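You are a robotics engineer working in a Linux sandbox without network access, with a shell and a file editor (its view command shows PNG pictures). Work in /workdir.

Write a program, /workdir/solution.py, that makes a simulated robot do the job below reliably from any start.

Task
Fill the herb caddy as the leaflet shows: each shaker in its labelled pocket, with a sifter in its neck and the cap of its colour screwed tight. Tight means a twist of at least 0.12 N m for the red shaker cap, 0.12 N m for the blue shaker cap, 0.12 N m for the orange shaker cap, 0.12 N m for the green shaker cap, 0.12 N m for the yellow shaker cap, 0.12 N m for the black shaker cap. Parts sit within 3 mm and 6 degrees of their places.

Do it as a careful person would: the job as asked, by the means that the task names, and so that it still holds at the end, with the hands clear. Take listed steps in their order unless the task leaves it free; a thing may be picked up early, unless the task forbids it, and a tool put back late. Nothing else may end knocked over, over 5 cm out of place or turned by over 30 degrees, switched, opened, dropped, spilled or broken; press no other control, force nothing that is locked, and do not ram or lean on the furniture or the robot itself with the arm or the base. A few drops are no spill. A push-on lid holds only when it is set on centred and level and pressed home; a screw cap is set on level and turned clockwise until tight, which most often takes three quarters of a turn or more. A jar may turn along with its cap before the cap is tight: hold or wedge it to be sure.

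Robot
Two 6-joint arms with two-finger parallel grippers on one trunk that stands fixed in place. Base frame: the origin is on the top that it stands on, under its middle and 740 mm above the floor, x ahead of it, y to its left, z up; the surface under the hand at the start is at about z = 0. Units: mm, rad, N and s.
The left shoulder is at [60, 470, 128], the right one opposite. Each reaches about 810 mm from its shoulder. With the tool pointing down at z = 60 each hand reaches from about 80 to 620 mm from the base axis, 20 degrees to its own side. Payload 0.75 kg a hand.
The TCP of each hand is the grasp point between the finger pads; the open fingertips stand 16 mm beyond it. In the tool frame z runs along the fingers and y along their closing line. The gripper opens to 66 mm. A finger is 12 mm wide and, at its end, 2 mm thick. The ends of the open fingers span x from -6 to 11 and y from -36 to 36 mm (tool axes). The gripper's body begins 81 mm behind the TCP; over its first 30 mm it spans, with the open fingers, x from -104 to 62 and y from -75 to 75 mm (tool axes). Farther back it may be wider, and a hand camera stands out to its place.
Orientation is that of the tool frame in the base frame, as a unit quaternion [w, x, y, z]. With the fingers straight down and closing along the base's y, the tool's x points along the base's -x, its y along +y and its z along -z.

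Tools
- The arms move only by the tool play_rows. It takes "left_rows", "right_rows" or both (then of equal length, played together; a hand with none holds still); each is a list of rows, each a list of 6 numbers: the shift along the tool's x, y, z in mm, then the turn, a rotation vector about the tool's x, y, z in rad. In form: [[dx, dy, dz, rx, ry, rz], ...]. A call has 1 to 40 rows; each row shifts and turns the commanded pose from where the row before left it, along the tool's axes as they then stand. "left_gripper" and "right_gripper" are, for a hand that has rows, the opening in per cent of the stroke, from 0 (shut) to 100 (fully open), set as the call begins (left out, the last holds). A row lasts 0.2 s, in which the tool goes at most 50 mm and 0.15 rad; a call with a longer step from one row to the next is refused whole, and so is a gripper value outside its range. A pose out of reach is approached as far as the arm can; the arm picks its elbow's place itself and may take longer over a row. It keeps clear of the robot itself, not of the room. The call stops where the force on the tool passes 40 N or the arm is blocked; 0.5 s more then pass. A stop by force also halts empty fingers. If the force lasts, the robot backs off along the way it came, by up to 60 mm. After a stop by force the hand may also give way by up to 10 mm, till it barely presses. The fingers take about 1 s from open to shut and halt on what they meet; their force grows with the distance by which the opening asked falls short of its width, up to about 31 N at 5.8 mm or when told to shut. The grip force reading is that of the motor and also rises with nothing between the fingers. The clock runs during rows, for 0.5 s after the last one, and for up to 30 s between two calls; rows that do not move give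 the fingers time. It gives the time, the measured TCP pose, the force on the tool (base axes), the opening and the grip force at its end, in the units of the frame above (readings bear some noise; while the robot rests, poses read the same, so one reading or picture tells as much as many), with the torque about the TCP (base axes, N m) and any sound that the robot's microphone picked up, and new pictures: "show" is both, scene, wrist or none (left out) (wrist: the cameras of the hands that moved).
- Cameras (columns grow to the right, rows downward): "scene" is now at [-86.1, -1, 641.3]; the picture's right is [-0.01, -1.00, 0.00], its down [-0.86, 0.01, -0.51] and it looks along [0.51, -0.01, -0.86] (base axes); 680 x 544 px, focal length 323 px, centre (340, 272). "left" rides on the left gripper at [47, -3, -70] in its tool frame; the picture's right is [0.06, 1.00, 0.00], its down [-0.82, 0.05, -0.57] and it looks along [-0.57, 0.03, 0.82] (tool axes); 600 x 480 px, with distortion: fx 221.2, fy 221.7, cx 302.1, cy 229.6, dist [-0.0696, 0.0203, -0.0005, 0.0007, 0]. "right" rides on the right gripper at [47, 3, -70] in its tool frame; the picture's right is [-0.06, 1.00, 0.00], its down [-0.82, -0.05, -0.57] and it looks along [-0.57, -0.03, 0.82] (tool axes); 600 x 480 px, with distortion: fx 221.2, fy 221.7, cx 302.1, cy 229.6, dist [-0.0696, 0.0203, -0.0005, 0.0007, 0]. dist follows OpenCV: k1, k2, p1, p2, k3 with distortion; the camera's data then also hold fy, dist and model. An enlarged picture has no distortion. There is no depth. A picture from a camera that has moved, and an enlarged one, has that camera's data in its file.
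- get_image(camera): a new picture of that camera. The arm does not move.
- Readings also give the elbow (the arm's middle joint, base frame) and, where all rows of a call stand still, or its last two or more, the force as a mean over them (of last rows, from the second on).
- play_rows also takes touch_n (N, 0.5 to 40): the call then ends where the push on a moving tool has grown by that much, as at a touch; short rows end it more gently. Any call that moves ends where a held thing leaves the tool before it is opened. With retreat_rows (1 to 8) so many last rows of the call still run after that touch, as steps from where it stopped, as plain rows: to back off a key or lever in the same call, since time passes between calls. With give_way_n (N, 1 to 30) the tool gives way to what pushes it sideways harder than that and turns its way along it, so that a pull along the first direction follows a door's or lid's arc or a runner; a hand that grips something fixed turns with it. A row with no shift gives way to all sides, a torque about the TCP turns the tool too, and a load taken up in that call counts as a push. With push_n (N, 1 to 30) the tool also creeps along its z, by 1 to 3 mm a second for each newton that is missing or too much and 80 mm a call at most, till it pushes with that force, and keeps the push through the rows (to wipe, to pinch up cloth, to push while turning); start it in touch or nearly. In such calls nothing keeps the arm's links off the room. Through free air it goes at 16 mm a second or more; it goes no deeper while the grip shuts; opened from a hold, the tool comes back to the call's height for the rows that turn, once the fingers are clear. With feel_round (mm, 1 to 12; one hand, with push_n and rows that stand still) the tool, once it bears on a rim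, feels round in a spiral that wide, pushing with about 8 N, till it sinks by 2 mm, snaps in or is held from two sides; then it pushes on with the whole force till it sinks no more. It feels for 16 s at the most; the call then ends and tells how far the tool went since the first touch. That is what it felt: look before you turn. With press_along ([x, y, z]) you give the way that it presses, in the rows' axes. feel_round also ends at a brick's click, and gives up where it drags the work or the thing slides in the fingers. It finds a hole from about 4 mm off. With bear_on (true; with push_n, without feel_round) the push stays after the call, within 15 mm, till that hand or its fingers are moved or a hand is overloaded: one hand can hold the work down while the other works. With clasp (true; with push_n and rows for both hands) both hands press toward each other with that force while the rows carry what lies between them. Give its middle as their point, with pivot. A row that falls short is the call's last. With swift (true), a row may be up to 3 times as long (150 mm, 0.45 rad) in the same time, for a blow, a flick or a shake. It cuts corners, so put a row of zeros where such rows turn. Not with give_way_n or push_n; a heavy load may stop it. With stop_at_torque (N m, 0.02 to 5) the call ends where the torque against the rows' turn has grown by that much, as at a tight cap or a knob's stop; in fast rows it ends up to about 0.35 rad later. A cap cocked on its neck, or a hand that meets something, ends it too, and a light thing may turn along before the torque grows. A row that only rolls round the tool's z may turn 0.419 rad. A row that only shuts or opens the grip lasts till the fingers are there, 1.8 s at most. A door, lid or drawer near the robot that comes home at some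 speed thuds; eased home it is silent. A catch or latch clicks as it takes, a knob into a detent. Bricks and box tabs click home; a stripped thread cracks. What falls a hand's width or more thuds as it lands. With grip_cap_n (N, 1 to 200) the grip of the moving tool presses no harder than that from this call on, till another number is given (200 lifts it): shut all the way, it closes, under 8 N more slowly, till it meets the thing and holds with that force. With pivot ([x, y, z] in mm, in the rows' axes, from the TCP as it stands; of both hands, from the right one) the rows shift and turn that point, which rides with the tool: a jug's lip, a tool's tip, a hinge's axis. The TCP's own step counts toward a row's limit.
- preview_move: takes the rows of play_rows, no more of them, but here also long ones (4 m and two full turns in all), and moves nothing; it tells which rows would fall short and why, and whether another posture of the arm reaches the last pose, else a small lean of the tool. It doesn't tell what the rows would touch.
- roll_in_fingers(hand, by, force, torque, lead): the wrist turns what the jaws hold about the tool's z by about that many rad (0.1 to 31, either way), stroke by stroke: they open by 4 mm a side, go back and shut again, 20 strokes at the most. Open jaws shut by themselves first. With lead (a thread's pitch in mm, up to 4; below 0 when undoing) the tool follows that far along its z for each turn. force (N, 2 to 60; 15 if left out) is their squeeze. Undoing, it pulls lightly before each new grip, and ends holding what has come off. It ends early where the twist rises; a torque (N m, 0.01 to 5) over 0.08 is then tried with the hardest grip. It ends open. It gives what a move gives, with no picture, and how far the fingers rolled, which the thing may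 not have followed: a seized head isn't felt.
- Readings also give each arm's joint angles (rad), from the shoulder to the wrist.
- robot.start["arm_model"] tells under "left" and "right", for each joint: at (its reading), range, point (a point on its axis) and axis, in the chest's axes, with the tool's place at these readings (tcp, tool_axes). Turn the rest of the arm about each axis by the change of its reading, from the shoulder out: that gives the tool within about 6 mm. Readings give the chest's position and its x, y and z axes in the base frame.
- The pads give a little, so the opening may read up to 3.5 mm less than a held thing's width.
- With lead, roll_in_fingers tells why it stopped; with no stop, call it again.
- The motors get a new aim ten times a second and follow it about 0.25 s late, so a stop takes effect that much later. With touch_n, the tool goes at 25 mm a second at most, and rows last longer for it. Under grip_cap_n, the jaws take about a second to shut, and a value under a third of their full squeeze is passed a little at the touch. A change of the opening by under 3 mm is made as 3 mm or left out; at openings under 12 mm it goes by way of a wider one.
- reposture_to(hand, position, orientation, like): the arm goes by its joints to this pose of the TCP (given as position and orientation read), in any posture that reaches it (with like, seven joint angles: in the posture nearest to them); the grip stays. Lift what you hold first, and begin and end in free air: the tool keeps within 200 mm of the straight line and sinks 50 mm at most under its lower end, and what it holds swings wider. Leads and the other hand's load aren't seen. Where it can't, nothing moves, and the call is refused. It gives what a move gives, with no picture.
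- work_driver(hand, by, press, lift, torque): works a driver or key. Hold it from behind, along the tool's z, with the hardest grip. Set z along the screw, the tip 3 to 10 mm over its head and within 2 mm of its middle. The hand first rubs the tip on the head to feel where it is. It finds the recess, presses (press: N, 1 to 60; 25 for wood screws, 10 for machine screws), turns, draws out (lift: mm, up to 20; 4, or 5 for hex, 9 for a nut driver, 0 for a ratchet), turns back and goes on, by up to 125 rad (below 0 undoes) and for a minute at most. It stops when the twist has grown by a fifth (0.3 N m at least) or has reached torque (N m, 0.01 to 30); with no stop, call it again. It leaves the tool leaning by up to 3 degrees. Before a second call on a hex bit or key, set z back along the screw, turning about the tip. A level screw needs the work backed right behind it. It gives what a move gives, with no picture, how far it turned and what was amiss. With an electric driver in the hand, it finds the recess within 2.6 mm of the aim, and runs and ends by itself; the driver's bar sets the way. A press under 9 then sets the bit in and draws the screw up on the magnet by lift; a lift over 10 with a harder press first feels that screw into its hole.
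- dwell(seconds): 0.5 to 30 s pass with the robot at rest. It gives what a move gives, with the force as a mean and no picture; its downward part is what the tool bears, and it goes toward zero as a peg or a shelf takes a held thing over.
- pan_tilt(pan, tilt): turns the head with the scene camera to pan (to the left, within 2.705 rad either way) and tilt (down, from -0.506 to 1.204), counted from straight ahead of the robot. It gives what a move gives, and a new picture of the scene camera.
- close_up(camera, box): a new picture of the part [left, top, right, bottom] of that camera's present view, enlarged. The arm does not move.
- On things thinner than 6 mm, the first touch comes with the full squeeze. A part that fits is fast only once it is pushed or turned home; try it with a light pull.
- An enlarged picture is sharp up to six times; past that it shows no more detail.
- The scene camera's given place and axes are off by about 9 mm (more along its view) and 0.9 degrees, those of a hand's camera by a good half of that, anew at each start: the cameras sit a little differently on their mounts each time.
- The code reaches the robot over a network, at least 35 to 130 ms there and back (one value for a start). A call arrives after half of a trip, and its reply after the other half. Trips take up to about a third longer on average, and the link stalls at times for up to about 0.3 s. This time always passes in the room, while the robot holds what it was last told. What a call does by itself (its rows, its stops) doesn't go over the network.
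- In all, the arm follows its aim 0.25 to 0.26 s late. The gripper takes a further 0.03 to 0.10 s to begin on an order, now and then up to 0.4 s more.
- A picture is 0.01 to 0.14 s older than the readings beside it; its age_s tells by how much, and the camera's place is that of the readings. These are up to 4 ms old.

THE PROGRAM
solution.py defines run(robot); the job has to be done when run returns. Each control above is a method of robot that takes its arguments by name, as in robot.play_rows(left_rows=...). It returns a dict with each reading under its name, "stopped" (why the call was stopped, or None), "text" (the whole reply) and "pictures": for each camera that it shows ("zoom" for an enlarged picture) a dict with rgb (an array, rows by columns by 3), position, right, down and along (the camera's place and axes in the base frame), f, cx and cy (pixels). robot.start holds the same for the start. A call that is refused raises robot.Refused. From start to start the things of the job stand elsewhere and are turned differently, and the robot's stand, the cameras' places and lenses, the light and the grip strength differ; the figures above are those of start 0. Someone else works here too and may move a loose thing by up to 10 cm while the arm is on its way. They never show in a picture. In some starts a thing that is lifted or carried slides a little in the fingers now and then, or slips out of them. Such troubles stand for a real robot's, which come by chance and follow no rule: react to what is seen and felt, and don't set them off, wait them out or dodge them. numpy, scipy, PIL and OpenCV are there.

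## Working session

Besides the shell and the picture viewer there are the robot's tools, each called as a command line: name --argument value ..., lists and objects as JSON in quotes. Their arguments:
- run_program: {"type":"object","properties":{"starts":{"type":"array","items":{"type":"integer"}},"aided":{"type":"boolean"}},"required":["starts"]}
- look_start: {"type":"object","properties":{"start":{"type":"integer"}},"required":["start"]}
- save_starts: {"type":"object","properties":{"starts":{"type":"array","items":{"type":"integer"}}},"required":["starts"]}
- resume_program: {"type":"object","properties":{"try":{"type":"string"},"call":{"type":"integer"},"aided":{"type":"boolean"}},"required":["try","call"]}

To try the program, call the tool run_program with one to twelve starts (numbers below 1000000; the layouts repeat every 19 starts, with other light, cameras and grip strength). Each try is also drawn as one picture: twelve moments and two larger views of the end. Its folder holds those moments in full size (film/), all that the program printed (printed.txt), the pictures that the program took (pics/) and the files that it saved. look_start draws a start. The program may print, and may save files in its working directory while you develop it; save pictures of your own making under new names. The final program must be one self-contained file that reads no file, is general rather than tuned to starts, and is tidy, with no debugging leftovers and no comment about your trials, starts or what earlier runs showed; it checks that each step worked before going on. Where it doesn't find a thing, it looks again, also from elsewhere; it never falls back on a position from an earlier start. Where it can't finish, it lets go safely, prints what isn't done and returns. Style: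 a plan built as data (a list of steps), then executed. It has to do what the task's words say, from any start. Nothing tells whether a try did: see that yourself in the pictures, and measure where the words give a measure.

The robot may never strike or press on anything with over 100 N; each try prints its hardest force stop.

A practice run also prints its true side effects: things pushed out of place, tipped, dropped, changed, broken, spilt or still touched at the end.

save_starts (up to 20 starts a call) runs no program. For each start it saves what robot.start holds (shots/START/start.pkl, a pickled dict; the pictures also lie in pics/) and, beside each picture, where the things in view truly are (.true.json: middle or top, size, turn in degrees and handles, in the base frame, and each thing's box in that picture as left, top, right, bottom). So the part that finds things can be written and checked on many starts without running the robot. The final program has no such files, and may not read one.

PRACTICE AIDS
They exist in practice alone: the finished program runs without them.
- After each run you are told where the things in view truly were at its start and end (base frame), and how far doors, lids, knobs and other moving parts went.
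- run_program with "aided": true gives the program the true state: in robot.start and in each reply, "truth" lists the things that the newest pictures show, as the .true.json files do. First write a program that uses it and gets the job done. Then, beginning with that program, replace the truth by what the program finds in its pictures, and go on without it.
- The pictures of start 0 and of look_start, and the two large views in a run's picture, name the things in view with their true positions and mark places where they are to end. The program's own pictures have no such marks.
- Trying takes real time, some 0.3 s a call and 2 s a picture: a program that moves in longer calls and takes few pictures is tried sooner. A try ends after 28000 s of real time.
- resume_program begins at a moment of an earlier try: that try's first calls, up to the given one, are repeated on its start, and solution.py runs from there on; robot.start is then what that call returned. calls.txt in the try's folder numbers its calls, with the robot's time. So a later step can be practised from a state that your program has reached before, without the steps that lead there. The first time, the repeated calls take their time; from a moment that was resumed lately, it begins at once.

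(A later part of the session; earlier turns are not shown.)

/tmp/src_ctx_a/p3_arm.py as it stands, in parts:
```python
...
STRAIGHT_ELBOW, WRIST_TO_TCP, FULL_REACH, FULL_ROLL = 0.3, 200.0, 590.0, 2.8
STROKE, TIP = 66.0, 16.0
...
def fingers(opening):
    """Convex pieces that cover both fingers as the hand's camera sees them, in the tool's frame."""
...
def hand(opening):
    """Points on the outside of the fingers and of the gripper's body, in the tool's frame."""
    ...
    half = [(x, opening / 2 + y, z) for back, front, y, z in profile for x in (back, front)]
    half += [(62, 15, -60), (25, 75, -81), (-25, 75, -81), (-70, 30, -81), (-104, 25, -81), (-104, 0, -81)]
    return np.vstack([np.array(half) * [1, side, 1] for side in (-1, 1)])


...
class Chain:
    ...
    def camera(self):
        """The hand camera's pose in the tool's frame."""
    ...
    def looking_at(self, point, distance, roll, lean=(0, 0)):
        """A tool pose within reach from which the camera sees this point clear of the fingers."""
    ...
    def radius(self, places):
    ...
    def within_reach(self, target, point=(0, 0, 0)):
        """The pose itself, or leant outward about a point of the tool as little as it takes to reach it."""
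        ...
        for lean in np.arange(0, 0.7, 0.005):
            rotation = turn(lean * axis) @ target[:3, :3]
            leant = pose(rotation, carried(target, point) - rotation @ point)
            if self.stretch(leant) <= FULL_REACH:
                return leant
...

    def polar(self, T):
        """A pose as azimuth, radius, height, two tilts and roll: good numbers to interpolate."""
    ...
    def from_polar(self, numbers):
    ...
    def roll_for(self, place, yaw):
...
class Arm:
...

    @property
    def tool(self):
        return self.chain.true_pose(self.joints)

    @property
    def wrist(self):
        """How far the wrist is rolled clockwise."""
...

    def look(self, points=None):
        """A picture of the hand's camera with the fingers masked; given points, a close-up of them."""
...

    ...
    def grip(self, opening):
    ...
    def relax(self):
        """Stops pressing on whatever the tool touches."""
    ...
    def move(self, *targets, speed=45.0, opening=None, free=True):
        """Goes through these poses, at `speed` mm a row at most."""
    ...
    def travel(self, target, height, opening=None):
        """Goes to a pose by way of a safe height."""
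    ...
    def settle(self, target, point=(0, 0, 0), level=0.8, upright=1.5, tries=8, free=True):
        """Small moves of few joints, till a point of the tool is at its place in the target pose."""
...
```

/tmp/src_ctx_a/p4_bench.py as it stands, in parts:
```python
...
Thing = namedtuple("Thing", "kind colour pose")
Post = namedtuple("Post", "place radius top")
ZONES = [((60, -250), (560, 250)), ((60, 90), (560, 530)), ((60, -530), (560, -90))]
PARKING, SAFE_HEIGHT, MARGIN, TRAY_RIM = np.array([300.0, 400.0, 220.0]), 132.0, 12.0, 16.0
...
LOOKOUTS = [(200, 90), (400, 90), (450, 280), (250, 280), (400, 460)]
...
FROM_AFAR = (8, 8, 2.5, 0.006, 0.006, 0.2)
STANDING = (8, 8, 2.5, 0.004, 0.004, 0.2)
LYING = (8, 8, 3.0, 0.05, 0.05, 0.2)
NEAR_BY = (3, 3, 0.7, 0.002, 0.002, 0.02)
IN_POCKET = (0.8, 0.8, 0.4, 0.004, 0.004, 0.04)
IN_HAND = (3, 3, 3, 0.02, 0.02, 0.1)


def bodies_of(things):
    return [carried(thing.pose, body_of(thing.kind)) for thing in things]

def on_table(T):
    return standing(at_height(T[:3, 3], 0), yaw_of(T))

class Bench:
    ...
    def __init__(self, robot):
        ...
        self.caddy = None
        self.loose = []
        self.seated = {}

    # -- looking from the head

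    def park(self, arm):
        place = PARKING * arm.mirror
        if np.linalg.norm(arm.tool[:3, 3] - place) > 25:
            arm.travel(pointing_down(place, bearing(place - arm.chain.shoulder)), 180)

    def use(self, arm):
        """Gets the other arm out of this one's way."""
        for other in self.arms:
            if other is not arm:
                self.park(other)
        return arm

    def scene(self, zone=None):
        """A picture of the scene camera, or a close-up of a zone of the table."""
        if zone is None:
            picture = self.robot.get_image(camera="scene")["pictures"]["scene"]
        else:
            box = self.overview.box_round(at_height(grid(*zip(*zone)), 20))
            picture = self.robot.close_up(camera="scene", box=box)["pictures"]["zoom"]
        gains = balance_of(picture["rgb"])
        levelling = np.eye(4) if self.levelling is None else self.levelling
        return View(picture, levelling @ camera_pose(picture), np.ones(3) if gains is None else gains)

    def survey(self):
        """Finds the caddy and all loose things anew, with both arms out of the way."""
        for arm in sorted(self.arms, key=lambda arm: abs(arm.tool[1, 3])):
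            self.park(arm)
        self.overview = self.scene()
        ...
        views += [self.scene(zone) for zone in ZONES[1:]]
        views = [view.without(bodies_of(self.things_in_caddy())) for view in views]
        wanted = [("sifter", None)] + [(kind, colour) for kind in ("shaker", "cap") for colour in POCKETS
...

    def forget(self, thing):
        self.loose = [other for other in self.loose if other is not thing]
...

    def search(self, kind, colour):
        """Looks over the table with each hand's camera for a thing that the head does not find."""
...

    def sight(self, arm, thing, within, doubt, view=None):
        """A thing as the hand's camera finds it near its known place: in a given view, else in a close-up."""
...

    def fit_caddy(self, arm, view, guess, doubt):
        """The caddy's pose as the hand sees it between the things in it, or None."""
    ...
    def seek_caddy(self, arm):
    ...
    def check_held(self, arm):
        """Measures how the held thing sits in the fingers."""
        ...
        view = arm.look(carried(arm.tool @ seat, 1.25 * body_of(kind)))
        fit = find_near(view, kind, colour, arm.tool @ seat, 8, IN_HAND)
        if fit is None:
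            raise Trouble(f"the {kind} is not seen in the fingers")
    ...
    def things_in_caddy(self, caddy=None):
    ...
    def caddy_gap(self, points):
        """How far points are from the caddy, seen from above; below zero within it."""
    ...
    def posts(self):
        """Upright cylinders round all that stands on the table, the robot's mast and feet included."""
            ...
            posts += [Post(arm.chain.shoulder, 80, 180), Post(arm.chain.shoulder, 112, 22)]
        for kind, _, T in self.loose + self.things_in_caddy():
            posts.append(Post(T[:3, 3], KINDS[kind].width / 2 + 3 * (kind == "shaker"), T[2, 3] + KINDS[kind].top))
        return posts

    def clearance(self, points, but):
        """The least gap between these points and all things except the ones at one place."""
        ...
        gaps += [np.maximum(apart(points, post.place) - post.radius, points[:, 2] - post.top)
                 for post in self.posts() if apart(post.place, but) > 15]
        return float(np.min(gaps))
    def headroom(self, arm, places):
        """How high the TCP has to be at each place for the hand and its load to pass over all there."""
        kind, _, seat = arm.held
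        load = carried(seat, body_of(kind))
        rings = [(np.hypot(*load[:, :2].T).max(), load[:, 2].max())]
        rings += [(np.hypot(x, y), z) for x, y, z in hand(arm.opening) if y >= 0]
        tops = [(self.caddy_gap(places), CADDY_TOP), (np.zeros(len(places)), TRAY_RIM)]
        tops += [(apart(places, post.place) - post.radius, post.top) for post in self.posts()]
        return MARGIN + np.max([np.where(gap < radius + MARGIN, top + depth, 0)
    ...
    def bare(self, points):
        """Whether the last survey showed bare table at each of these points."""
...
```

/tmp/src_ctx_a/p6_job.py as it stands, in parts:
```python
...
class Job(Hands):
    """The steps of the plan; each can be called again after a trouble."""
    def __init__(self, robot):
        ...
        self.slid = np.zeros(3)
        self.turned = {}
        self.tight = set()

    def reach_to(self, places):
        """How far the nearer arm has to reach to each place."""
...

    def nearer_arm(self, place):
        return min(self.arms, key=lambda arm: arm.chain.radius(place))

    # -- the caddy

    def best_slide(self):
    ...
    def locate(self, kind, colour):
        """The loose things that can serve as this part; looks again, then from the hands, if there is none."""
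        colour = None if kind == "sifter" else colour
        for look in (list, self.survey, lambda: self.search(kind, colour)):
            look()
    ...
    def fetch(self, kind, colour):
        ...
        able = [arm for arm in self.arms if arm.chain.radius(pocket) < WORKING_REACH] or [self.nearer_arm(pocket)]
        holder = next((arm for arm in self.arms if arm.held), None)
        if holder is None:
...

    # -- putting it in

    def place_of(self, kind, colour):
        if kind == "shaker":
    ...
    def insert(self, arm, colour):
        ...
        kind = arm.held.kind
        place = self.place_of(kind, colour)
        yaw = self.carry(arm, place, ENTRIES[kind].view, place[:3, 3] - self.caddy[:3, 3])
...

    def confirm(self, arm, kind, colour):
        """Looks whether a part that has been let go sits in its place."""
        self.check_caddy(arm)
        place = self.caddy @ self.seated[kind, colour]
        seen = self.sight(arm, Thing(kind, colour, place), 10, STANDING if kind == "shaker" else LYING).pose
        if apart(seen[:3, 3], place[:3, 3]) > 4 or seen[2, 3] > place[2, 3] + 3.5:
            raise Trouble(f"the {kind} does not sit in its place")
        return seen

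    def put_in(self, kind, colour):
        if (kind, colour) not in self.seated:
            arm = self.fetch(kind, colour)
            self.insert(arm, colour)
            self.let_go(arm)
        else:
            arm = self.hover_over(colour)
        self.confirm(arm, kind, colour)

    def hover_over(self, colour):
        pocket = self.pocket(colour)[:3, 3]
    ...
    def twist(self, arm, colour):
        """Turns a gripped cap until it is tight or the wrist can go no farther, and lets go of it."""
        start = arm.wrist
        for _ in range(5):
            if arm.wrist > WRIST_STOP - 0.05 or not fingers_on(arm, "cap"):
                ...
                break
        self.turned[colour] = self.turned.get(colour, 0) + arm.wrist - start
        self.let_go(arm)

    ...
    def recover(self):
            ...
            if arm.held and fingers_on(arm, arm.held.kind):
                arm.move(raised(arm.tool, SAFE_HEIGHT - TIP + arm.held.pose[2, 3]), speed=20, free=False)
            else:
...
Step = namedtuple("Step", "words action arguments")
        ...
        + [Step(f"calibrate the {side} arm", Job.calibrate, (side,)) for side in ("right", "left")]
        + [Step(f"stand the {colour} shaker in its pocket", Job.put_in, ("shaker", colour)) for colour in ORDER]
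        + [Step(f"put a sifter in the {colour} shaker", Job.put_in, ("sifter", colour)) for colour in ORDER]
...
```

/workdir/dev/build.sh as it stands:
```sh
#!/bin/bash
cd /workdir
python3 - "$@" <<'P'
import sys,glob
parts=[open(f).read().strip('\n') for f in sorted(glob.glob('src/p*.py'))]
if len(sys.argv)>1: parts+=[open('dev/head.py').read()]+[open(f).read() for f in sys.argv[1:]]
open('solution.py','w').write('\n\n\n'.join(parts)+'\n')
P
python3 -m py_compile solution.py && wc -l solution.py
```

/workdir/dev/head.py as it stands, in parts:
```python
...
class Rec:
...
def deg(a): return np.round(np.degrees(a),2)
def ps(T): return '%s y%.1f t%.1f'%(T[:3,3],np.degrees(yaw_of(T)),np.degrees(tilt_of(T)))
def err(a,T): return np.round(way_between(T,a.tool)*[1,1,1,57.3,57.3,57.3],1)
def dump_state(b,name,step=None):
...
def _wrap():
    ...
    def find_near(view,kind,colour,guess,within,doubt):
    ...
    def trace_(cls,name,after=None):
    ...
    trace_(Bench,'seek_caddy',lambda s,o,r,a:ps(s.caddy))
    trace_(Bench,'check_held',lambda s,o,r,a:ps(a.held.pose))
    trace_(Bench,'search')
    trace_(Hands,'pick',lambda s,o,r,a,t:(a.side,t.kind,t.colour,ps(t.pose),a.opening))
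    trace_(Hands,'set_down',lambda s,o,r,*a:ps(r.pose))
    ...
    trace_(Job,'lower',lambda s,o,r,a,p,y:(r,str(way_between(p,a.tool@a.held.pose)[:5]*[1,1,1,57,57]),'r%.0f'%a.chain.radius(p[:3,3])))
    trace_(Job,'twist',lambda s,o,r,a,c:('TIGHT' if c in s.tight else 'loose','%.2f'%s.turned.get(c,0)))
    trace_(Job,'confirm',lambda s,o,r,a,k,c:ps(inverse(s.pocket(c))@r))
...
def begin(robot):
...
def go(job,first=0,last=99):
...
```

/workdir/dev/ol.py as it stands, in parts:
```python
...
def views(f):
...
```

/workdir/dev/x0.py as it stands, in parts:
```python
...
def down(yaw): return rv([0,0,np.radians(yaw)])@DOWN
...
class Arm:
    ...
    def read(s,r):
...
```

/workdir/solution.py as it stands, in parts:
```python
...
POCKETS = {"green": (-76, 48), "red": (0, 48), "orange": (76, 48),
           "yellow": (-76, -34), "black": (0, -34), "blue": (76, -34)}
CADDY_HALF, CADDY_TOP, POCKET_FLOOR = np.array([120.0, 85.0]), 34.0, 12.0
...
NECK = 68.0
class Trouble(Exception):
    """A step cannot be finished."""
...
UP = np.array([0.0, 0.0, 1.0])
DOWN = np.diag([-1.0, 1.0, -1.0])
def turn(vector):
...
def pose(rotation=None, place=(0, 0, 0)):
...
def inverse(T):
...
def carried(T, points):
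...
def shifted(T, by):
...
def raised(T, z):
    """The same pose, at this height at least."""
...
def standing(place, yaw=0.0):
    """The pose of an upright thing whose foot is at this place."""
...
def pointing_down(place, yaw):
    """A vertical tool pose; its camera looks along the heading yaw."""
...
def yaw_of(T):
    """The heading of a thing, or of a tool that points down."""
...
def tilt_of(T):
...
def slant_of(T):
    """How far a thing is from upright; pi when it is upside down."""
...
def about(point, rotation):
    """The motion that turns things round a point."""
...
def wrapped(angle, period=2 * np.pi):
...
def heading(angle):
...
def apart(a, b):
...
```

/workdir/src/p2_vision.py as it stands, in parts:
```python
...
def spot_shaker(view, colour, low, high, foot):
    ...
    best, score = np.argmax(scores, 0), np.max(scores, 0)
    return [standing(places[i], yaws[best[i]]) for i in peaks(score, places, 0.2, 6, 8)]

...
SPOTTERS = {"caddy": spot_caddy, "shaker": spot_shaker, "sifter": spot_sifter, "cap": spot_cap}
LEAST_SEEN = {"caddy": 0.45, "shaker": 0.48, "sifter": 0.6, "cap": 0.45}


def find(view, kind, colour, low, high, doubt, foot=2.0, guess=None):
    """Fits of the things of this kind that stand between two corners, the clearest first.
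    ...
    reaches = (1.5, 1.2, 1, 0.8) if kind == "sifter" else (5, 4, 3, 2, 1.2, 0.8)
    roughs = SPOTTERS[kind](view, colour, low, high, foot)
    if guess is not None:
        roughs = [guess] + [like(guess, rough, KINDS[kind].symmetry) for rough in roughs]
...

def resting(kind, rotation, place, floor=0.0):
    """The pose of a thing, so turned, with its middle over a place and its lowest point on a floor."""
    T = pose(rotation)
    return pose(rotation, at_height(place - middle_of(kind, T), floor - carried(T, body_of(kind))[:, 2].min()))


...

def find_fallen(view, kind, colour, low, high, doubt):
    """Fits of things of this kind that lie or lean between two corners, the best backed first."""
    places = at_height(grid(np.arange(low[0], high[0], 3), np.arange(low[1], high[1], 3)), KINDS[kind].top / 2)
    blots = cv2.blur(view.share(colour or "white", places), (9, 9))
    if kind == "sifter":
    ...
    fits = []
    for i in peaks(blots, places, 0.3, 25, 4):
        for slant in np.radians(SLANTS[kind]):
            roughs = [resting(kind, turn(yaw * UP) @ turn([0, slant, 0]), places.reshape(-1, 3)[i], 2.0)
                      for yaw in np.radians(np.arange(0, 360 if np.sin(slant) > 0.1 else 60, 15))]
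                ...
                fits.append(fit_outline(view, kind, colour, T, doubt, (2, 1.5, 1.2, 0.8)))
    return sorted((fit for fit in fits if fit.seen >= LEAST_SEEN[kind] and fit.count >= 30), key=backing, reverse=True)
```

```bash
cd /workdir && python3 - <<'P'
import re
L=open('runs/032_start2/out.txt').read().split('\n')[1:]
for i in range(0,len(L)-4,5):
    print(L[i],[ 'ok' if 'every' in l else re.search(r'row ([\d, ]+)\(',l).group(1).strip() for l in L[i+1:i+5]])
P
```

```text
0.56 0 140 ['ok', 'ok', 'ok', 'ok']
0.56 0 160 ['ok', 'ok', 'ok', 'ok']
0.56 0 180 ['ok', 'ok', 'ok', 'ok']
0.56 1.57 140 ['3, 4, 5', '3, 4, 5', '3, 4, 5', '3, 4, 5']
0.56 1.57 160 ['3, 4, 5', '3, 4, 5', '4, 5', 'ok']
0.56 1.57 180 ['ok', 'ok', 'ok', 'ok']
0.56 -1.57 140 ['3, 4, 5', '3, 4, 5', '3, 4, 5', '3, 4, 5']
0.56 -1.57 160 ['3, 4, 5', '3, 4, 5', '4, 5', 'ok']
0.56 -1.57 180 ['ok', 'ok', 'ok', 'ok']
0.56 2.8 140 ['4, 5', '5', 'ok', 'ok']
0.56 2.8 160 ['ok', 'ok', 'ok', 'ok']
0.56 2.8 180 ['ok', 'ok', 'ok', 'ok']
1.23 0 140 ['ok', 'ok', 'ok', 'ok']
1.23 0 160 ['ok', 'ok', 'ok', 'ok']
1.23 0 180 ['ok', 'ok', 'ok', 'ok']
1.23 1.57 140 ['3, 4, 5', '3, 4, 5', '3, 4, 5', '3, 4, 5']
1.23 1.57 160 ['4, 5', '5', 'ok', 'ok']
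1.23 1.57 180 ['ok', 'ok', 'ok', 'ok']
1.23 -1.57 140 ['3, 4, 5', '3, 4, 5', '3, 4, 5', '3, 4, 5']
1.23 -1.57 160 ['4, 5', '5', 'ok', 'ok']
1.23 -1.57 180 ['ok', 'ok', 'ok', 'ok']
1.23 2.8 140 ['4, 5', '5', 'ok', 'ok']
1.23 2.8 160 ['ok', 'ok', 'ok', 'ok']
1.23 2.8 180 ['ok', 'ok', 'ok', 'ok']
```

```bash
cd /workdir && python3 - <<'P'
import glob
for f in sorted(glob.glob('runs/026_start*/moves.txt')):
    L=[l.split() for l in open(f) if l[0].isdigit()]; o=[]
    for a,b in zip(L,L[1:]):
        if b[2]=='repo' and int(b[0])==int(a[0])+1: o.append('%s:%.1f'%(b[0],float(b[1])-float(a[1])))
    print(f,o)
P
grep -n "twist\|confirm\|screw" runs/026_start9/out.txt | head -12
```

```text
runs/026_start0/moves.txt ['3:0.8', '282:0.8', '422:0.8', '489:0.7', '552:0.7', '600:0.8', '655:0.8', '702:0.8']
runs/026_start12/moves.txt ['3:0.7', '106:0.8', '108:0.8', '111:0.8', '113:0.8', '115:0.8', '117:0.8']
runs/026_start3/moves.txt ['3:0.8', '150:0.8']
runs/026_start4/moves.txt ['3:0.8', '89:0.8', '183:0.8', '217:0.7', '460:0.7', '513:0.8', '593:0.7', '672:0.8', '727:0.8', '790:0.7']
runs/026_start9/moves.txt ['3:0.8', '417:0.7']
19:    confirm [ 0.1 -0.9 -0.4] y-89.8 t0.1 #76-78
30:    confirm [0.4 0.3 0. ] y179.7 t0.2 #102-104
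47:    confirm [ 0.9 -0.4 -1.8] y89.4 t0.1 #139-141
58:    confirm [-0.1 -0.8 -1.4] y-0.4 t0.3 #160-162
75:    confirm [ 0.1 -0.9 -1. ] y-90.5 t0.1 #199-201
90:    confirm [-0.5 -0.5 -0.8] y-90.2 t0.1 #228-230
104:    confirm [ 0.6 -1.  68.1] y-57.6 t0.9 #249-251
118:    confirm [ 0.2 -0.5 68.6] y92.9 t1.0 #273-275
132:    confirm [ 0.7 -0.8 68. ] y92.6 t1.7 #298-300
146:    confirm [-0.4 -0.4 68.2] y77.6 t0.5 #324-326
160:    confirm [-0.2  0.8 69. ] y-26.7 t1.1 #346-348
174:    confirm [-0.5 -0.2 68.3] y-102.2 t0.1 #372-374
```

```bash
cd /workdir && python3 - <<'P'
p='src/p2_vision.py'; s=open(p).read()
s=s.replace('''    return [standing(places[i], yaws[best[i]]) for i in peaks(score, places, 0.2, 6, 8)]''','''    return [standing(places[i], yaws[best[i]] + twist) for i in peaks(score, places, 0.2, 6, 8) for twist in (0, np.pi / 4)]''')
s=s.replace('''    roughs = SPOTTERS[kind](view, colour, low, high, foot)
''','''    roughs = [] if guess is not None and slant_of(guess) > LEANING else SPOTTERS[kind](view, colour, low, high, foot)
''')
s=s.replace('''LEAST_SEEN = {"caddy": 0.45, "shaker": 0.48, "sifter": 0.6, "cap": 0.45}
''','''LEAST_SEEN = {"caddy": 0.45, "shaker": 0.48, "sifter": 0.6, "cap": 0.45}
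# A thing that slants by more than this has fallen over.
LEANING = 0.45
''')
s=s.replace('''def find_fallen(view, kind, colour, low, high, doubt):
    """Fits of things of this kind that lie or lean between two corners, the best backed first."""
    places = at_height(grid(np.arange(low[0], high[0], 3), np.arange(low[1], high[1], 3)), KINDS[kind].top / 2)
''','''def find_fallen(view, kind, colour, low, high, doubt, foot=2.0):
    """Fits of things of this kind that lie or lean between two corners, the best backed first."""
    places = at_height(grid(np.arange(low[0], high[0], 3), np.arange(low[1], high[1], 3)), foot + KINDS[kind].top / 2)
''')
s=s.replace("places.reshape(-1, 3)[i], 2.0)","places.reshape(-1, 3)[i], foot)").replace("peaks(blots, places, 0.3, 25, 4)","peaks(blots, places, 0.3, 25, 8)")
s=s.replace('''def resting(kind, rotation, place, floor=0.0):
    """The pose of a thing, so turned, with its middle over a place and its lowest point on a floor."""
    T = pose(rotation)
    return pose(rotation, at_height(place - middle_of(kind, T), floor - carried(T, body_of(kind))[:, 2].min()))
''','''def bottom_of(kind, T):
    return carried(T, body_of(kind))[:, 2].min()


def resting(kind, rotation, place, floor):
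    """The pose of a thing, so turned, with its middle over a place and its lowest point on a floor."""
    T = pose(rotation)
    return pose(rotation, at_height(place - middle_of(kind, T), floor - bottom_of(kind, T)))
''')
s=s.replace('''    return sorted((fit for fit in fits if fit.seen >= LEAST_SEEN[kind] and fit.count >= 30), key=backing, reverse=True)''','''    return sorted((fit for fit in fits if fit.seen >= 0.58 and fit.count >= 40), key=backing, reverse=True)''')
open(p,'w').write(s)

p='src/p3_arm.py'; s=open(p).read()
s=s.replace('''    half += [(62, 15, -60), (25, 75, -81), (-25, 75, -81), (-70, 30, -81), (-104, 25, -81), (-104, 0, -81)]
''','''    half += [(62, 15, -60), (25, 75, -81), (-25, 75, -81), (-70, 30, -81), (-104, 25, -81), (-104, 0, -81)]
    half += [(x, 25, z) for x in (-60, 60) for z in (-125, -170)]
''')
s=s.replace('''    def look(self, points=None):''','''    @property
    def load(self):
        """Points that span the held thing, in the tool's frame."""
        return carried(self.held.pose, body_of(self.held.kind))

    def look(self, points=None):''')
s=s.replace('''            rotation = turn(lean * axis) @ target[:3, :3]
            leant = pose(rotation, carried(target, point) - rotation @ point)
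''','''            leant = about(carried(target, point), turn(lean * axis)) @ target
''')
open(p,'w').write(s)

p='src/p4_bench.py'; s=open(p).read()
s=s.replace('''IN_HAND = (3, 3, 3, 0.02, 0.02, 0.1)
''','''IN_HAND = (3, 3, 3, 0.02, 0.02, 0.1)
FALLEN = (8, 8, 8, 0.25, 0.25, 0.25)
FALLEN_AFAR = (4, 4, 4, 0.1, 0.1, 0.1)
''')
s=s.replace('''def on_table(T):''','''def place_of(thing):
    return middle_of(thing.kind, thing.pose)


def doubt_of(thing):
    """How far a loose thing may be from where it was last seen."""
    if slant_of(thing.pose) > LEANING:
        return FALLEN
    return STANDING if thing.kind == "shaker" and slant_of(thing.pose) < 0.04 else LYING


def on_table(T):''')
s=s.replace('''        self.seated = {}

''','''        self.seated = {}
        self.mistaken = []

''')
a=s.index('        views = [view.without(bodies_of(self.things_in_caddy())) for view in views]'); b=s.index('    def forget(')
s=s[:a]+'''        self.loose = []
        self.gather([(view, *zone, 2.0) for view, zone in zip(views, ZONES)], FROM_AFAR, FALLEN_AFAR, self.mistaken)

    def missing(self):
        """The parts that are neither known on the table, nor in a hand, nor in their places."""
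        known = [thing[:2] for thing in self.loose + self.things_in_caddy() + [arm.held for arm in self.arms if arm.held]]
        parts = [(kind, colour) for kind in ("shaker", "cap") for colour in POCKETS if (kind, colour) not in known]
        return parts + [("sifter", None)] * (sum(kind == "sifter" for kind, _ in known) < len(POCKETS))

    def gather(self, sights, upright, fallen, mistaken=()):
        """Notes the missing parts that some views show, each given with two corners and a floor.

        The plainly upright ones come first; any others are then sought in what is left of the views.
        """
        def fits(finder, part, doubt, hidden):
            return [fit for view, low, high, floor in sights
                    for fit in finder(view.without(bodies_of(hidden)), *part, low, high, doubt, floor)]

        def note(part, fits):
            for fit in sorted(fits, key=backing, reverse=True):
                thing = Thing(*part, fit.pose)
                taken = self.loose + self.things_in_caddy() + [other for other in mistaken if other[:2] == part]
                if part in self.missing() and all(np.linalg.norm(place_of(thing) - place_of(other)) > 22 for other in taken):
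                    self.loose.append(thing)

        standing_fits = {part: fits(find, part, upright, self.things_in_caddy()) for part in self.missing()}
        for part, found in standing_fits.items():
            note(part, [fit for fit in found if fit.seen > 0.7])
        for part in self.missing():
            note(part, standing_fits[part] + fits(find_fallen, part, fallen, self.things_in_caddy() + self.loose))

'''+s[b:]
a=s.index('    def search(self'); b=s.index('    def sight(self')
s=s[:a]+'''    def search(self):
        """Looks into the caddy and over the table with the hands' cameras for what the head does not find."""
        lookouts = [(self.nearer_arm(self.caddy[:3, 3]), self.caddy[:3, 3], (POCKET_FLOOR, CADDY_TOP, POCKET_FLOOR + NECK))]
        lookouts += [(arm, at_height(place, 0) * arm.mirror, (2.0,)) for arm in self.arms for place in LOOKOUTS]
        for roll in (0, 2):
            for arm, place, floors in lookouts:
                if self.missing():
                    self.use(arm).travel(arm.chain.looking_at(place, 300, roll), 180)
                    view = self.towards(arm, arm.look(place + 140 * heading(np.arange(8) * np.pi / 4)), place, [])
                    self.gather([(view, place[:2] - 130, place[:2] + 130, floor) for floor in floors], LYING, FALLEN)

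    def towards(self, arm, view, place, things=None):
        """The view, masked where a held thing, or a thing nearer than this place, is in the way."""
        eye = view.camera[:3, 3]
        if things is None:
            things = [thing for thing in self.loose + self.things_in_caddy()
                      if 25 < apart(place_of(thing), place) and apart(place_of(thing), eye) < apart(place, eye)]
        held = [arm.held._replace(pose=arm.tool @ arm.held.pose)] if arm.held else []
        return view.without(bodies_of(things + held))

    def examine(self, arm, thing):
        """A thing as the hand's camera finds it near its known place, however it lies, and the view of it."""
        kind, colour, T = thing
        place = place_of(thing)
        view = self.towards(arm, arm.look(place + 55 * heading(np.arange(8) * np.pi / 4)), place)
        fit = find_near(view, kind, colour, T, 20, doubt_of(thing))
        if fit is None or kind == "cap" or slant_of(T) > LEANING:
            others = find_fallen(view, kind, colour, place[:2] - 30, place[:2] + 30, FALLEN, bottom_of(kind, T))
            if others and (fit is None or backing(others[0]) > 1.15 * backing(fit)):
                fit = others[0]
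        if fit is None:
            self.mistaken.append(thing)
            raise Trouble(f"the {kind} is not where it was")
        return thing._replace(pose=fit.pose), view

'''+s[b:]
a=s.index('    def sight(self'); b=s.index('    def fit_caddy(')
s=s[:a]+'''    def sight(self, arm, thing, within, doubt):
        """A thing as a close-up of the hand's camera shows it within some mm of its known pose."""
        view = arm.look(carried(thing.pose, (1 + within / 20) * body_of(thing.kind) * [1, 1, 0.8]))
        fit = find_near(self.towards(arm, view, place_of(thing)), *thing, within, doubt)
        if fit is None:
            raise Trouble(f"the {thing.kind} is not where it was")
        return thing._replace(pose=fit.pose)

'''+s[b:]
s=s.replace('''        fit = find_near(view, kind, colour, arm.tool @ seat, 8, IN_HAND)
''','''        fit = find_near(view, kind, colour, arm.tool @ seat, 8, FALLEN if askew(arm.held) else IN_HAND)
''')
s=s.replace('''def on_table(T):''','''def pitch_of(seat):
    """How far a held thing's top is turned from the wrist towards the hand's camera."""
    return float(np.arctan2(seat[0, 2], -seat[2, 2]))


def askew(held):
    return abs(pitch_of(held.pose)) > 0.15


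def on_table(T):''')
s=s.replace('''        for kind, _, T in self.loose + self.things_in_caddy():
            posts.append(Post(T[:3, 3], KINDS[kind].width / 2 + 3 * (kind == "shaker"), T[2, 3] + KINDS[kind].top))
''','''        things = self.loose + self.things_in_caddy()
        for thing, body in zip(things, bodies_of(things)):
            posts.append(Post(place_of(thing), apart(body, place_of(thing)).max(), body[:, 2].max()))
''')
s=s.replace('''        kind, _, seat = arm.held
        load = carried(seat, body_of(kind))
        rings = [(np.hypot(*load[:, :2].T).max(), load[:, 2].max())]
''','''        rings = [(np.hypot(*arm.load[:, :2].T).max(), arm.load[:, 2].max())]
''')
s=s.replace('''        tops = [(self.caddy_gap(places), CADDY_TOP), (np.zeros(len(places)), TRAY_RIM)]
''','''        anywhere = max([TRAY_RIM] + [KINDS[kind].top + 4 for kind, _ in self.missing()])
        tops = [(self.caddy_gap(places), CADDY_TOP), (np.zeros(len(places)), anywhere)]
''')
s=s.replace('''    # -- looking from the head
''','''    def nearer_arm(self, place):
        return min(self.arms, key=lambda arm: arm.chain.radius(place))

    # -- looking from the head
''')
open(p,'w').write(s)
P
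cat > src/p5_work.py <<'P'
# ------------------------------------------------------------------ handling

# How an upright thing is taken: the TCP's height over its foot, its axis along the tool's x, and the
# open gap.  A fallen one is pinched at the height of its waist, which then lies this deep in the tool.
Grasp = namedtuple("Grasp", "height ahead opening waist depth")
GRASPS = {"shaker": Grasp(58.0, 3.0, 60.0, 48.0, 6.0), "sifter": Grasp(23.5, 3.0, 47.0, 10.0, 12.0),
          "cap": Grasp(21.0, 0.0, 56.0, 12.0, 8.0)}
PICKING_REACH = 566.0
# How far the tool leans about its closing line to turn a thing: camera down, and camera up.
SWING = (-0.87, 0.70)


def leaning(yaw, lean):
    """The axes of a tool whose wrist is leant from the vertical towards its heading."""
    return turn(yaw * UP) @ turn([0, lean, 0]) @ DOWN


def pinch_of(thing, yaw, lean=0.0):
    """The tool pose that takes a fallen thing, with the fingertips just clear of what it lies on."""
    grasp, axes = GRASPS[thing.kind], leaning(yaw, lean)
    tool = pose(axes, carried(thing.pose, grasp.waist * UP) - axes @ [3, 0, grasp.depth])
    tips = carried(tool, [(x, 0, TIP) for x in (-4, 10)])
    return shifted(tool, max(bottom_of(thing.kind, thing.pose) + 1.5 - tips[:, 2].min(), 0) * UP)


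def grasp_of(thing, yaw):
    """The tool pose, of this heading, that takes a thing."""
    if slant_of(thing.pose) > LEANING:
        return pinch_of(thing, yaw)
    grasp, own = GRASPS[thing.kind], yaw - yaw_of(thing.pose)
    return thing.pose @ pointing_down(grasp.ahead * heading(own) + grasp.height * UP, own)


def yaws_for(kind, T):
    """The headings from which a thing of this kind and pose can be held."""
    if slant_of(T) > LEANING and tilt_of(T) > 0.2:
        return bearing(T[:3, 2]) + np.array([0, np.pi])
    return yaw_of(T) + np.arange(0, 2 * np.pi - 0.01, np.pi / 2 if kind == "shaker" else np.pi / 12)


def squared(kind, seat):
    """How a thing sits in the tool once the pads have centred it and turned it to lie flat between them."""
    axes = turn([0, -pitch_of(seat), 0]) @ DOWN
    twist = yaw_of(pose(axes.T) @ seat)
    twist -= wrapped(twist, np.pi / 2) if kind == "shaker" else 0
    waist = GRASPS[kind].waist * UP
    return pose(axes @ turn(twist * UP), carried(seat, waist) * [1, 0, 1] - axes @ waist)


def fingers_on(arm, kind):
    """Whether the shut fingers stand as far apart as such a thing is wide."""
    return abs(arm.opening + 1.5 - KINDS[kind].width) < 4


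def unevenness(view, thing, yaw):
    """How strong the edges are where the fingertips would come down: a tray's rim shows so."""
    across, along = heading(yaw + np.pi / 2), heading(yaw)
    spots = grid([*range(-32, -21, 2), *range(22, 33, 2)], range(-12, 9, 2))
    points = at_height(place_of(thing), bottom_of(thing.kind, thing.pose) + 9) + spots[..., :1] * across + spots[..., 1:] * along
    grey = np.log(view.sample(view.pixels(points)).mean(-1) + 10)
    change = [np.abs(np.diff(part, axis=axis))[np.delete(seen, 0, axis) & np.delete(seen, -1, axis)]
              for part, seen in zip(np.split(grey, 2), np.split(view.shows(points), 2)) for axis in (0, 1)]
    return float(np.mean(np.append(ramp(np.concatenate(change), 0.06, 0.2), 0.1)))


class Hands(Bench):
    """Takes things up and puts them down."""

    def merit(self, arm, tool, opening, place):
        """How good a tool pose is to work in: clear of things and of the arm's own foot, and easy on the wrist."""
        roll = abs(arm.chain.roll_for(place, yaw_of(tool)))
        points = carried(tool, hand(opening))
        ahead = max(points[:, 0].max() - 500, 0)
        cramped = arm.chain.radius(carried(tool, grid((-25, 25), (-75, 75)) @ np.eye(2, 3))).min() < 108
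        return min(self.clearance(points, place), 12) - roll - 100 * (roll > FULL_ROLL or cramped) - 0.1 * ahead

    def best_yaw(self, arm, thing, view=None):
        def merit(yaw):
            rough = unevenness(view, thing, yaw) if view and thing.kind != "shaker" else 0
            return self.merit(arm, grasp_of(thing, yaw), GRASPS[thing.kind].opening, place_of(thing)) - 60 * rough

        return max(yaws_for(thing.kind, thing.pose), key=merit)

    def shut_on(self, arm, thing, tool):
        """Shuts the fingers on a thing at this tool pose; gives the thing as it then sits in the tool."""
        arm.move(tool, speed=12)
        if arm.tool[2, 3] > tool[2, 3] + 7:
            raise Trouble(f"something is in the way to the {thing.kind}")
        arm.settle(tool, level=1.5, upright=0.8 if thing.kind == "sifter" else 1.5)
        seat = squared(thing.kind, inverse(arm.tool) @ thing.pose)
        arm.grip(0)
        if not fingers_on(arm, thing.kind):
            raise Trouble(f"the fingers did not close on the {thing.kind}")
        return thing._replace(pose=seat)

    def close_on(self, arm, thing, yaw):
        """Takes a last close look at a thing from just above it, goes down and shuts the fingers."""
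        tool = grasp_of(thing, yaw)
        top = carried(inverse(tool) @ thing.pose, body_of(thing.kind))[:, 2].min()
        arm.travel(tool @ pose(None, (top - TIP - 8) * UP), SAFE_HEIGHT, GRASPS[thing.kind].opening)
        thing = self.sight(arm, thing, 8, doubt_of(thing))
        if thing.kind == "shaker" or slant_of(thing.pose) > LEANING:
            yaw = min(yaws_for(thing.kind, thing.pose), key=lambda other: abs(wrapped(other - yaw)))
        return self.shut_on(arm, thing, grasp_of(thing, yaw))

    def pick(self, arm, thing):
        tool = grasp_of(thing, self.best_yaw(self.use(arm), thing))
        back = max(SAFE_HEIGHT - tool[2, 3], 60) / -tool[2, 2]
        arm.travel(tool @ pose(None, -back * UP), SAFE_HEIGHT, GRASPS[thing.kind].opening)
        self.forget(thing)
        thing, view = self.examine(arm, thing)
        arm.held = self.close_on(arm, thing, self.best_yaw(arm, thing, view))
        arm.move(arm.tool @ pose(None, -15 * UP), speed=12)

    def holding(self, arm, place, yaw, above=0.0):
        """The tool pose, of about this heading, in which the held thing stands at a pose or above it."""
        twist = yaw - yaw_of(place @ inverse(arm.held.pose))
        if arm.held.kind == "shaker":
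            twist -= wrapped(twist, np.pi / 2)
        tool = place @ standing(above * UP, twist) @ inverse(arm.held.pose)
        return arm.chain.within_reach(tool, arm.held.pose[:3, 3])

    def bring(self, arm, target):
        """Takes the lowest way to a tool pose: whatever slips from the fingers should not fall far."""
        chain, ends, depth = arm.chain, np.array([arm.tool[:3, 3], target[:3, 3]]), arm.load[:, 2].max()
        detours = np.vstack([np.zeros(3), 75 * heading(np.arange(12) * np.pi / 6)])
        routes = []
        for first in ends[0] + detours:
            for last in ends[1] + detours:
                corners = np.array([ends[0], first, last, ends[1]])
                along = np.r_[0, np.cumsum(apart(corners[1:], corners[:-1]))]
                marks = np.linspace(0, along[-1], int(along[-1] / 12) + 2)
                places = np.stack([np.interp(marks, along, part) for part in corners.T], 1)
                radii = chain.radius(places)
                if (places[:, 0].max() < ends[:, 0].max() + 10 and radii.max() < max(PICKING_REACH, *radii[[0, -1]]) + 1
                        and radii.min() > min(200, *radii[[0, -1]]) - 1):
                    routes.append(places)
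        heights = np.split(self.headroom(arm, np.vstack(routes)), np.cumsum([len(places) for places in routes])[:-1])
        places, heights = min(zip(routes, heights), key=lambda pair: np.sum((pair[1] - depth + 20) ** 2))
        heights = np.minimum(heights, SAFE_HEIGHT - TIP + depth)
        heights[-1] = max(heights[-1], target[2, 3])
        steps = np.abs(np.arange(len(places)) - np.arange(len(places))[:, None])
        places[:, 2] = np.max(heights - 14 * np.maximum(steps - 1, 0), 1)
        attitudes = np.linspace(chain.polar(arm.tool)[3:], chain.polar(target)[3:], len(places))
        route = [chain.from_polar(np.r_[chain.polar(pose(DOWN, place))[:3], attitude])
                 for place, attitude in zip(places, attitudes)]
        arm.move(route[0], *route[1:-1:2], route[-1], target, speed=35)

    def carry(self, arm, place, above, outward=None):
        """Brings the held thing over a pose, its camera looking `outward` if it can; gives the heading."""
        def merit(yaw):
            facing_out = 0 if outward is None else 3 * np.cos(yaw - bearing(outward))
            return self.merit(arm, self.holding(arm, place, yaw), arm.opening + 10, place[:3, 3]) + facing_out

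        yaw = max(yaws_for(arm.held.kind, place), key=merit)
        self.bring(arm, self.holding(arm, place, yaw, above))
        return yaw

    def let_go(self, arm):
        """Opens the fingers and draws them straight up."""
        arm.held = None
        if not arm.lost:
            arm.relax()
        arm.grip(min(arm.opening + 13, STROKE))
        arm.move(raised(arm.tool, SAFE_HEIGHT), speed=25, free=False)

    def free_places(self, arms):
        """Places on the bare table that these arms reach, and how much room there is round each."""
        places = at_height(grid(np.arange(60, 420, 5), np.arange(-400, 401, 5)).reshape(-1, 2), 0)
        reach = np.array([arm.chain.radius(places) for arm in arms])
        room = [self.caddy_gap(places) - 55, np.full(len(places), 20)]
        room += [apart(places, post.place) - post.radius - (115 if post.top > 120 else 55) for post in self.posts()]
        room = np.min(room, 0) - 0.05 * np.abs(reach.max(0) - 400)
        fit = self.bare(places[:, None] + circle(32, 0, 8)[0]).all(1) & (reach.max(0) < PICKING_REACH) & (room > -45)
        if not fit.any():
            raise Trouble("there is no free place on the table")
        return places[fit], room[fit]

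    def touch_down(self, arm, tool):
        """Lowers the held thing from above a tool pose in which it rests on the table; gives it as it lies."""
        arm.move(shifted(tool, 4 * UP), speed=8)
        arm.move(shifted(tool, -3 * UP), speed=3, free=False)
        thing = arm.held._replace(pose=arm.tool @ arm.held.pose)
        return thing._replace(pose=shifted(thing.pose, -bottom_of(thing.kind, thing.pose) * UP))

    def set_down(self, arm, arms):
        """Stands the held thing on the table, if it can where all these arms reach it."""
        if askew(self.use(arm).held):
            thing = self.stand_up(arm)
        else:
            places, room = self.free_places(arms)
            place = standing(places[room.argmax()])
            yaw = self.carry(arm, place, 22)
            self.check_held(arm)
            thing = self.touch_down(arm, self.holding(arm, place, yaw))
        self.loose.append(thing._replace(pose=on_table(thing.pose)))
        self.let_go(arm)
        return self.loose[-1]

    def turning_place(self, arm):
        """A free place, and a heading square to the arm, at which the hand has room to lean both ways."""
        swung = np.vstack([carried(pose(leaning(0, lean), 22 * UP), hand(STROKE)) for lean in (*SWING, 0)])
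        ground = at_height(grid(np.arange(-130, 131, 13), (-20, 20)).reshape(-1, 2), 0)

        def merit(choice):
            T = standing(*choice)
            rough = np.mean(~self.bare(carried(T, ground)) / (1 + (ground[:, 0] / 45) ** 4))
            return min(self.clearance(carried(T, swung), None), 30) - 200 * rough - 0.02 * apart(T[:3, 3], arm.tool[:3, 3])

        places = self.free_places([arm])[0]
        places = places[(places[:, :2] % 15 == 0).all(1) & (np.abs(arm.chain.radius(places) - 370) < 140)]
        choices = [(place, bearing(place - arm.chain.shoulder) + side * np.pi / 2) for place in places for side in (-1, 1)]
        if not choices:
            raise Trouble("there is no room to turn a thing over")
        return max(choices, key=merit)

    def stand_up(self, arm):
        """Turns a thing that is held askew upright: lays it down, leans the hand and grips it anew, as often as need be."""
        place, yaw = self.turning_place(arm)
        kind = arm.held.kind

        def resting_tool(lean, above=0.0):
            T = pose(leaning(yaw, lean)) @ arm.held.pose
            return shifted(resting(kind, T[:3, :3], place, above) @ inverse(arm.held.pose), np.zeros(3))

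        self.bring(arm, resting_tool(0, 20))
        for _ in range(3):
            self.check_held(arm)
            pitch = pitch_of(arm.held.pose)
            pitch += 2 * np.pi * (pitch < -2.8)
            quarters = np.ceil((pitch - SWING[1] - 0.2) / (np.pi / 2)) if pitch > 0 else np.floor((pitch - SWING[0] + 0.2) / (np.pi / 2))
            lean = pitch - quarters * np.pi / 2
            here = bearing(turn(-yaw * UP)[[2, 0]] @ -arm.tool[:3, 2])
            arm.move(*[resting_tool(step, 14) for step in np.linspace(here, lean, 5)], speed=15)
            thing = self.touch_down(arm, resting_tool(lean))
            if quarters == 0:
                return thing
            arm.held = None
            arm.relax()
            arm.grip(arm.opening + 7)
            swing = [shifted(pinch_of(thing, yaw, step), 3 * UP) for step in np.linspace(lean, SWING[int(quarters < 0)], 5)]
            arm.move(*swing[1:], speed=15, free=False)
            arm.held = self.shut_on(arm, thing, shifted(swing[-1], -3 * UP))
            arm.move(shifted(arm.tool, 14 * UP), speed=10)
        raise Trouble(f"the {kind} cannot be stood up")
P
python3 - <<'P'
p='/workdir/src/p5_work.py'; s=open(p).read()
s=s.replace('''            T = pose(leaning(yaw, lean)) @ arm.held.pose
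            return shifted(resting(kind, T[:3, :3], place, above) @ inverse(arm.held.pose), np.zeros(3))
''','''            return resting(kind, leaning(yaw, lean) @ arm.held.pose[:3, :3], place, above) @ inverse(arm.held.pose)
''')
open(p,'w').write(s)
p='/workdir/src/p4_bench.py'; s=open(p).read()
s=s.replace("for post in self.posts() if apart(post.place, but) > 15]","for post in self.posts() if but is None or apart(post.place, but) > 15]")
open(p,'w').write(s)
p='/workdir/src/p6_job.py'; s=open(p).read()
s=s.replace('''    def nearer_arm(self, place):
        return min(self.arms, key=lambda arm: arm.chain.radius(place))

''','')
s=s.replace("lambda: self.search(kind, colour)","self.search")
a=s.index('        holder = next((arm for arm in self.arms if arm.held), None)'); b=s.index('    # -- putting it in')
s=s[:a]+'''
        def taker(thing):
            arms = [arm for arm in able if arm.chain.radius(place_of(thing)) < PICKING_REACH]
            return min(arms or self.arms, key=lambda arm: arm.chain.radius(place_of(thing)))

        holder = next((arm for arm in self.arms if arm.held), None)
        if holder is None:
            things = self.locate(kind, colour)
            takers = [taker(thing) for thing in things]
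            thing = min(things, key=lambda thing: (taker(thing) not in able, -takers.count(taker(thing)),
                                                   apart(place_of(thing), pocket)))
            holder = taker(thing)
            self.pick(holder, thing)
        for _ in range(3):
            if holder in able and not askew(holder.held):
                return self.use(holder)
            thing = self.set_down(holder, self.arms)
            holder = taker(thing)
            self.pick(holder, thing)
        raise Trouble(f"the {kind} cannot be brought to its place")

'''+s[b:]
s=s.replace("def place_of(self, kind, colour):","def seat_for(self, kind, colour):").replace("self.place_of(kind, colour)","self.seat_for(kind, colour)")
a=s.index('    def confirm(self'); b=s.index('    def put_in(')
s=s[:a]+'''    def confirm(self, arm, kind, colour):
        """Looks whether a part that has been let go sits in its place; missed there twice, it counts as loose."""
        seen = self.fit_caddy(arm, arm.look(), on_table(self.caddy), NEAR_BY)
        self.caddy = self.caddy if seen is None else seen
        place = self.caddy @ self.seated[kind, colour]
        try:
            seen = self.sight(arm, Thing(kind, colour, place), 10, STANDING if kind == "shaker" else LYING).pose
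            if apart(seen[:3, 3], place[:3, 3]) > 4 or seen[2, 3] > place[2, 3] + 3.5:
                raise Trouble(f"the {kind} does not sit in its place")
        except Trouble:
            if self.doubted == (kind, colour):
                del self.seated[kind, colour]
                self.tight.discard(colour)
            self.doubted = (kind, colour) if (kind, colour) in self.seated else None
            self.seek_caddy(arm)
            raise
        return seen

'''+s[b:]
s=s.replace('''        self.turned = {}
''','''        self.doubted = None
''').replace('''        self.turned[colour] = self.turned.get(colour, 0) + arm.wrist - start
''','').replace('''        start = arm.wrist
''','')
s=s.replace("SAFE_HEIGHT - TIP + arm.held.pose[2, 3]","SAFE_HEIGHT - TIP + arm.load[:, 2].max()")
s=s.replace('''        + [Step(f"stand the''','''        + [Step("look for any part that the head did not find", Job.search, ())]
        + [Step(f"stand the''')
open(p,'w').write(s)
p='/workdir/dev/head.py'; s=open(p).read()
s=s.replace(""",'%.2f'%s.turned.get(c,0)))""",""",'%.2f'%a.wrist))""")
s=s.replace("""    trace_(Bench,'search')
""","""    trace_(Bench,'search',lambda s,o,r:s.missing())
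    trace_(Bench,'survey',lambda s,o,r:(s.missing(),[(t.kind,t.colour,str(place_of(t)),round(np.degrees(slant_of(t.pose)))) for t in s.loose if slant_of(t.pose)>.04]))
    trace_(Bench,'examine',lambda s,o,r,a,t:(str(place_of(r[0])),'slant %.0f'%np.degrees(slant_of(r[0].pose))))
    trace_(Hands,'turning_place',lambda s,o,r,a:r)
    trace_(Hands,'touch_down',lambda s,o,r,a,t:(str(place_of(r)),'slant %.0f'%np.degrees(slant_of(r.pose)),'pitch %.0f'%np.degrees(pitch_of(a.held.pose)),str(err(a,t))))
""")
s=s.replace("trace_(Bench,'check_held',lambda s,o,r,a:ps(a.held.pose))","trace_(Bench,'check_held',lambda s,o,r,a:ps(a.held.pose)+' p%.0f'%np.degrees(pitch_of(a.held.pose)))")
open(p,'w').write(s)
P
cd /workdir; grep -n "GRASPS\[.*doubt\|grasp.doubt\|low_route\|free_place\b" src/*.py; dev/build.sh dev/full.py; python3 -m pyflakes solution.py 2>&1 | head
```

```text
1981 solution.py
python3.13: No module named pyflakes
```

```bash
cd /workdir && python3 - <<'P'
p='src/p5_work.py'; s=open(p).read()
a=s.index('        self.bring(arm, resting_tool(0, 20))')
s=s[:a]+'''        self.bring(arm, resting_tool(0, 20))
        gripped = 0.0
        for _ in range(4):
            self.check_held(arm)
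            pitch = wrapped(pitch_of(arm.held.pose) - 0.3) + 0.3
            quarters = min(range(-2, 3), key=lambda count: (max(abs(pitch - count * np.pi / 2 - np.mean(SWING)), 1.0), abs(count)))
            lean = pitch - quarters * np.pi / 2
            arm.move(*[resting_tool(step, 14) for step in np.linspace(gripped, lean, 5)], speed=15)
            thing = self.touch_down(arm, resting_tool(lean))
            if quarters == 0:
                return thing
            arm.held, gripped = None, SWING[quarters < 0]
            arm.relax()
            arm.grip(arm.opening + 7)
            swing = [pinch_of(thing, yaw, step) for step in np.linspace(lean, gripped, 5)]
            arm.move(*[shifted(tool, 3 * UP) for tool in swing], speed=15, free=False)
            arm.held = self.shut_on(arm, thing, swing[-1])
            arm.move(shifted(arm.tool, 14 * UP), speed=10)
        raise Trouble(f"the {kind} cannot be stood up")
'''
open(p,'w').write(s)
p='src/p4_bench.py'; s=open(p).read()
s=s.replace('''                    for fit in finder(view.without(bodies_of(hidden)), *part, low, high, doubt, floor)]
''','''                    for fit in finder(view.without(body for body in bodies_of(hidden) if floor < 50 or body[:, 2].max() > floor + 15),
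                                      *part, low, high, doubt, floor)]
''')
s=s.replace('''                taken = self.loose + self.things_in_caddy() + [other for other in mistaken if other[:2] == part]
''','''                taken = self.loose + [other for other in self.things_in_caddy() if other.kind == thing.kind]
                taken += [other for other in mistaken if other[:2] == part]
''')
s=s.replace('''[thing[:2] for thing in self.loose + self.things_in_caddy() +''','''[thing[:2] for thing in self.loose + self.things_in_caddy() +''')
open(p,'w').write(s)
P
cat > dev/e14.py <<'P'
def upset(job,n_jars,n_caps,n_sifters):
    seed=int(abs(job.caddy[0,3]*100))%100000; rng=np.random.default_rng(seed)
    jars=[t for t in job.loose if t.kind=='shaker']; caps=[t for t in job.loose if t.kind=='cap']; sif=[t for t in job.loose if t.kind=='sifter' and job.reach_to(t.pose[:3,3])>200]
    todo=[jars[i] for i in rng.permutation(len(jars))[:n_jars]]+[caps[i] for i in rng.permutation(len(caps))[:n_caps]]+[sif[i] for i in rng.permutation(len(sif))[:n_sifters]]
    used=[]
    for th in todo:
        arm=job.nearer_arm(th.pose[:3,3])
        try:
            job.pick(arm,th)
            for k in range(400):
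                p=np.array([rng.uniform(200,440),rng.uniform(60,330)*arm.mirror[1],0])
                if 260<arm.chain.radius(p)<480 and job.caddy_gap(p)>25 and all(apart(p,u)>85 for u in used) and all(apart(p,t.pose[:3,3])>55 for t in job.loose): break
            used.append(p)
            az=bearing(p-arm.chain.shoulder); tilt=(rng.uniform(.55,.7) if th.kind=='shaker' else rng.uniform(1.1,1.35))*rng.choice([-1,1])
            z=(100 if th.kind=='shaker' else 120)
            T=arm.chain.from_polar([az,arm.chain.radius(p),z,tilt,0,rng.uniform(-2,2)])
            arm.move(raised(arm.tool,170)); arm.move(raised(T,190),T); arm.held=None; arm.grip(66); arm.move(raised(T,190)); arm.move(pointing_down(at_height(p,190),az))
            print('dropped',th.kind,th.colour,p,'tilt',tilt)
        except Trouble as t:
            print('trouble',t); job.let_go(arm)
def odd(job):
    truth={}
    for z in ZONES:
        job.scene(z)
        for t in ROBOT.truth or []: truth[t['name'],tuple(t['centre'])]=t
    print('TRUTH',[(t['name'],t['centre'],t['tilt']) for t in truth.values() if ('shaker' in t['name'] or 'sifter' in t['name']) and t['tilt']>5])
def run(robot):
    robot=begin(robot); job=Job(robot); go(job,0,4)
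    upset(job,2,2,2); job.survey(); odd(job); job.search(); dump_state(job,'state_up'); print('CALL',robot.n)
    right_all(job)
def right_all(job):
    for th in [t for t in job.loose if slant_of(t.pose)>.1 or t.kind=='cap']:
        if not any(th is t for t in job.loose): continue
        arm=job.use(job.nearer_arm(place_of(th))); print('RIGHT',th.kind,th.colour,place_of(th),deg(slant_of(th.pose)))
        try:
            if slant_of(th.pose)<.1:
                arm.travel(raised(grasp_of(th,job.best_yaw(arm,th)),SAFE_HEIGHT),SAFE_HEIGHT,56); job.forget(th); th=job.examine(arm,th)[0]; job.loose.append(th)
                if slant_of(th.pose)<.3: continue
            job.pick(arm,th); t=job.set_down(arm,[arm])
        except Trouble as t:
            print('TROUBLE',t)
            for a in job.arms: job.let_go(a)
    for a in job.arms: job.park(a)
    odd(job)
P
dev/build.sh dev/e14.py
```

```text
2024 solution.py
```

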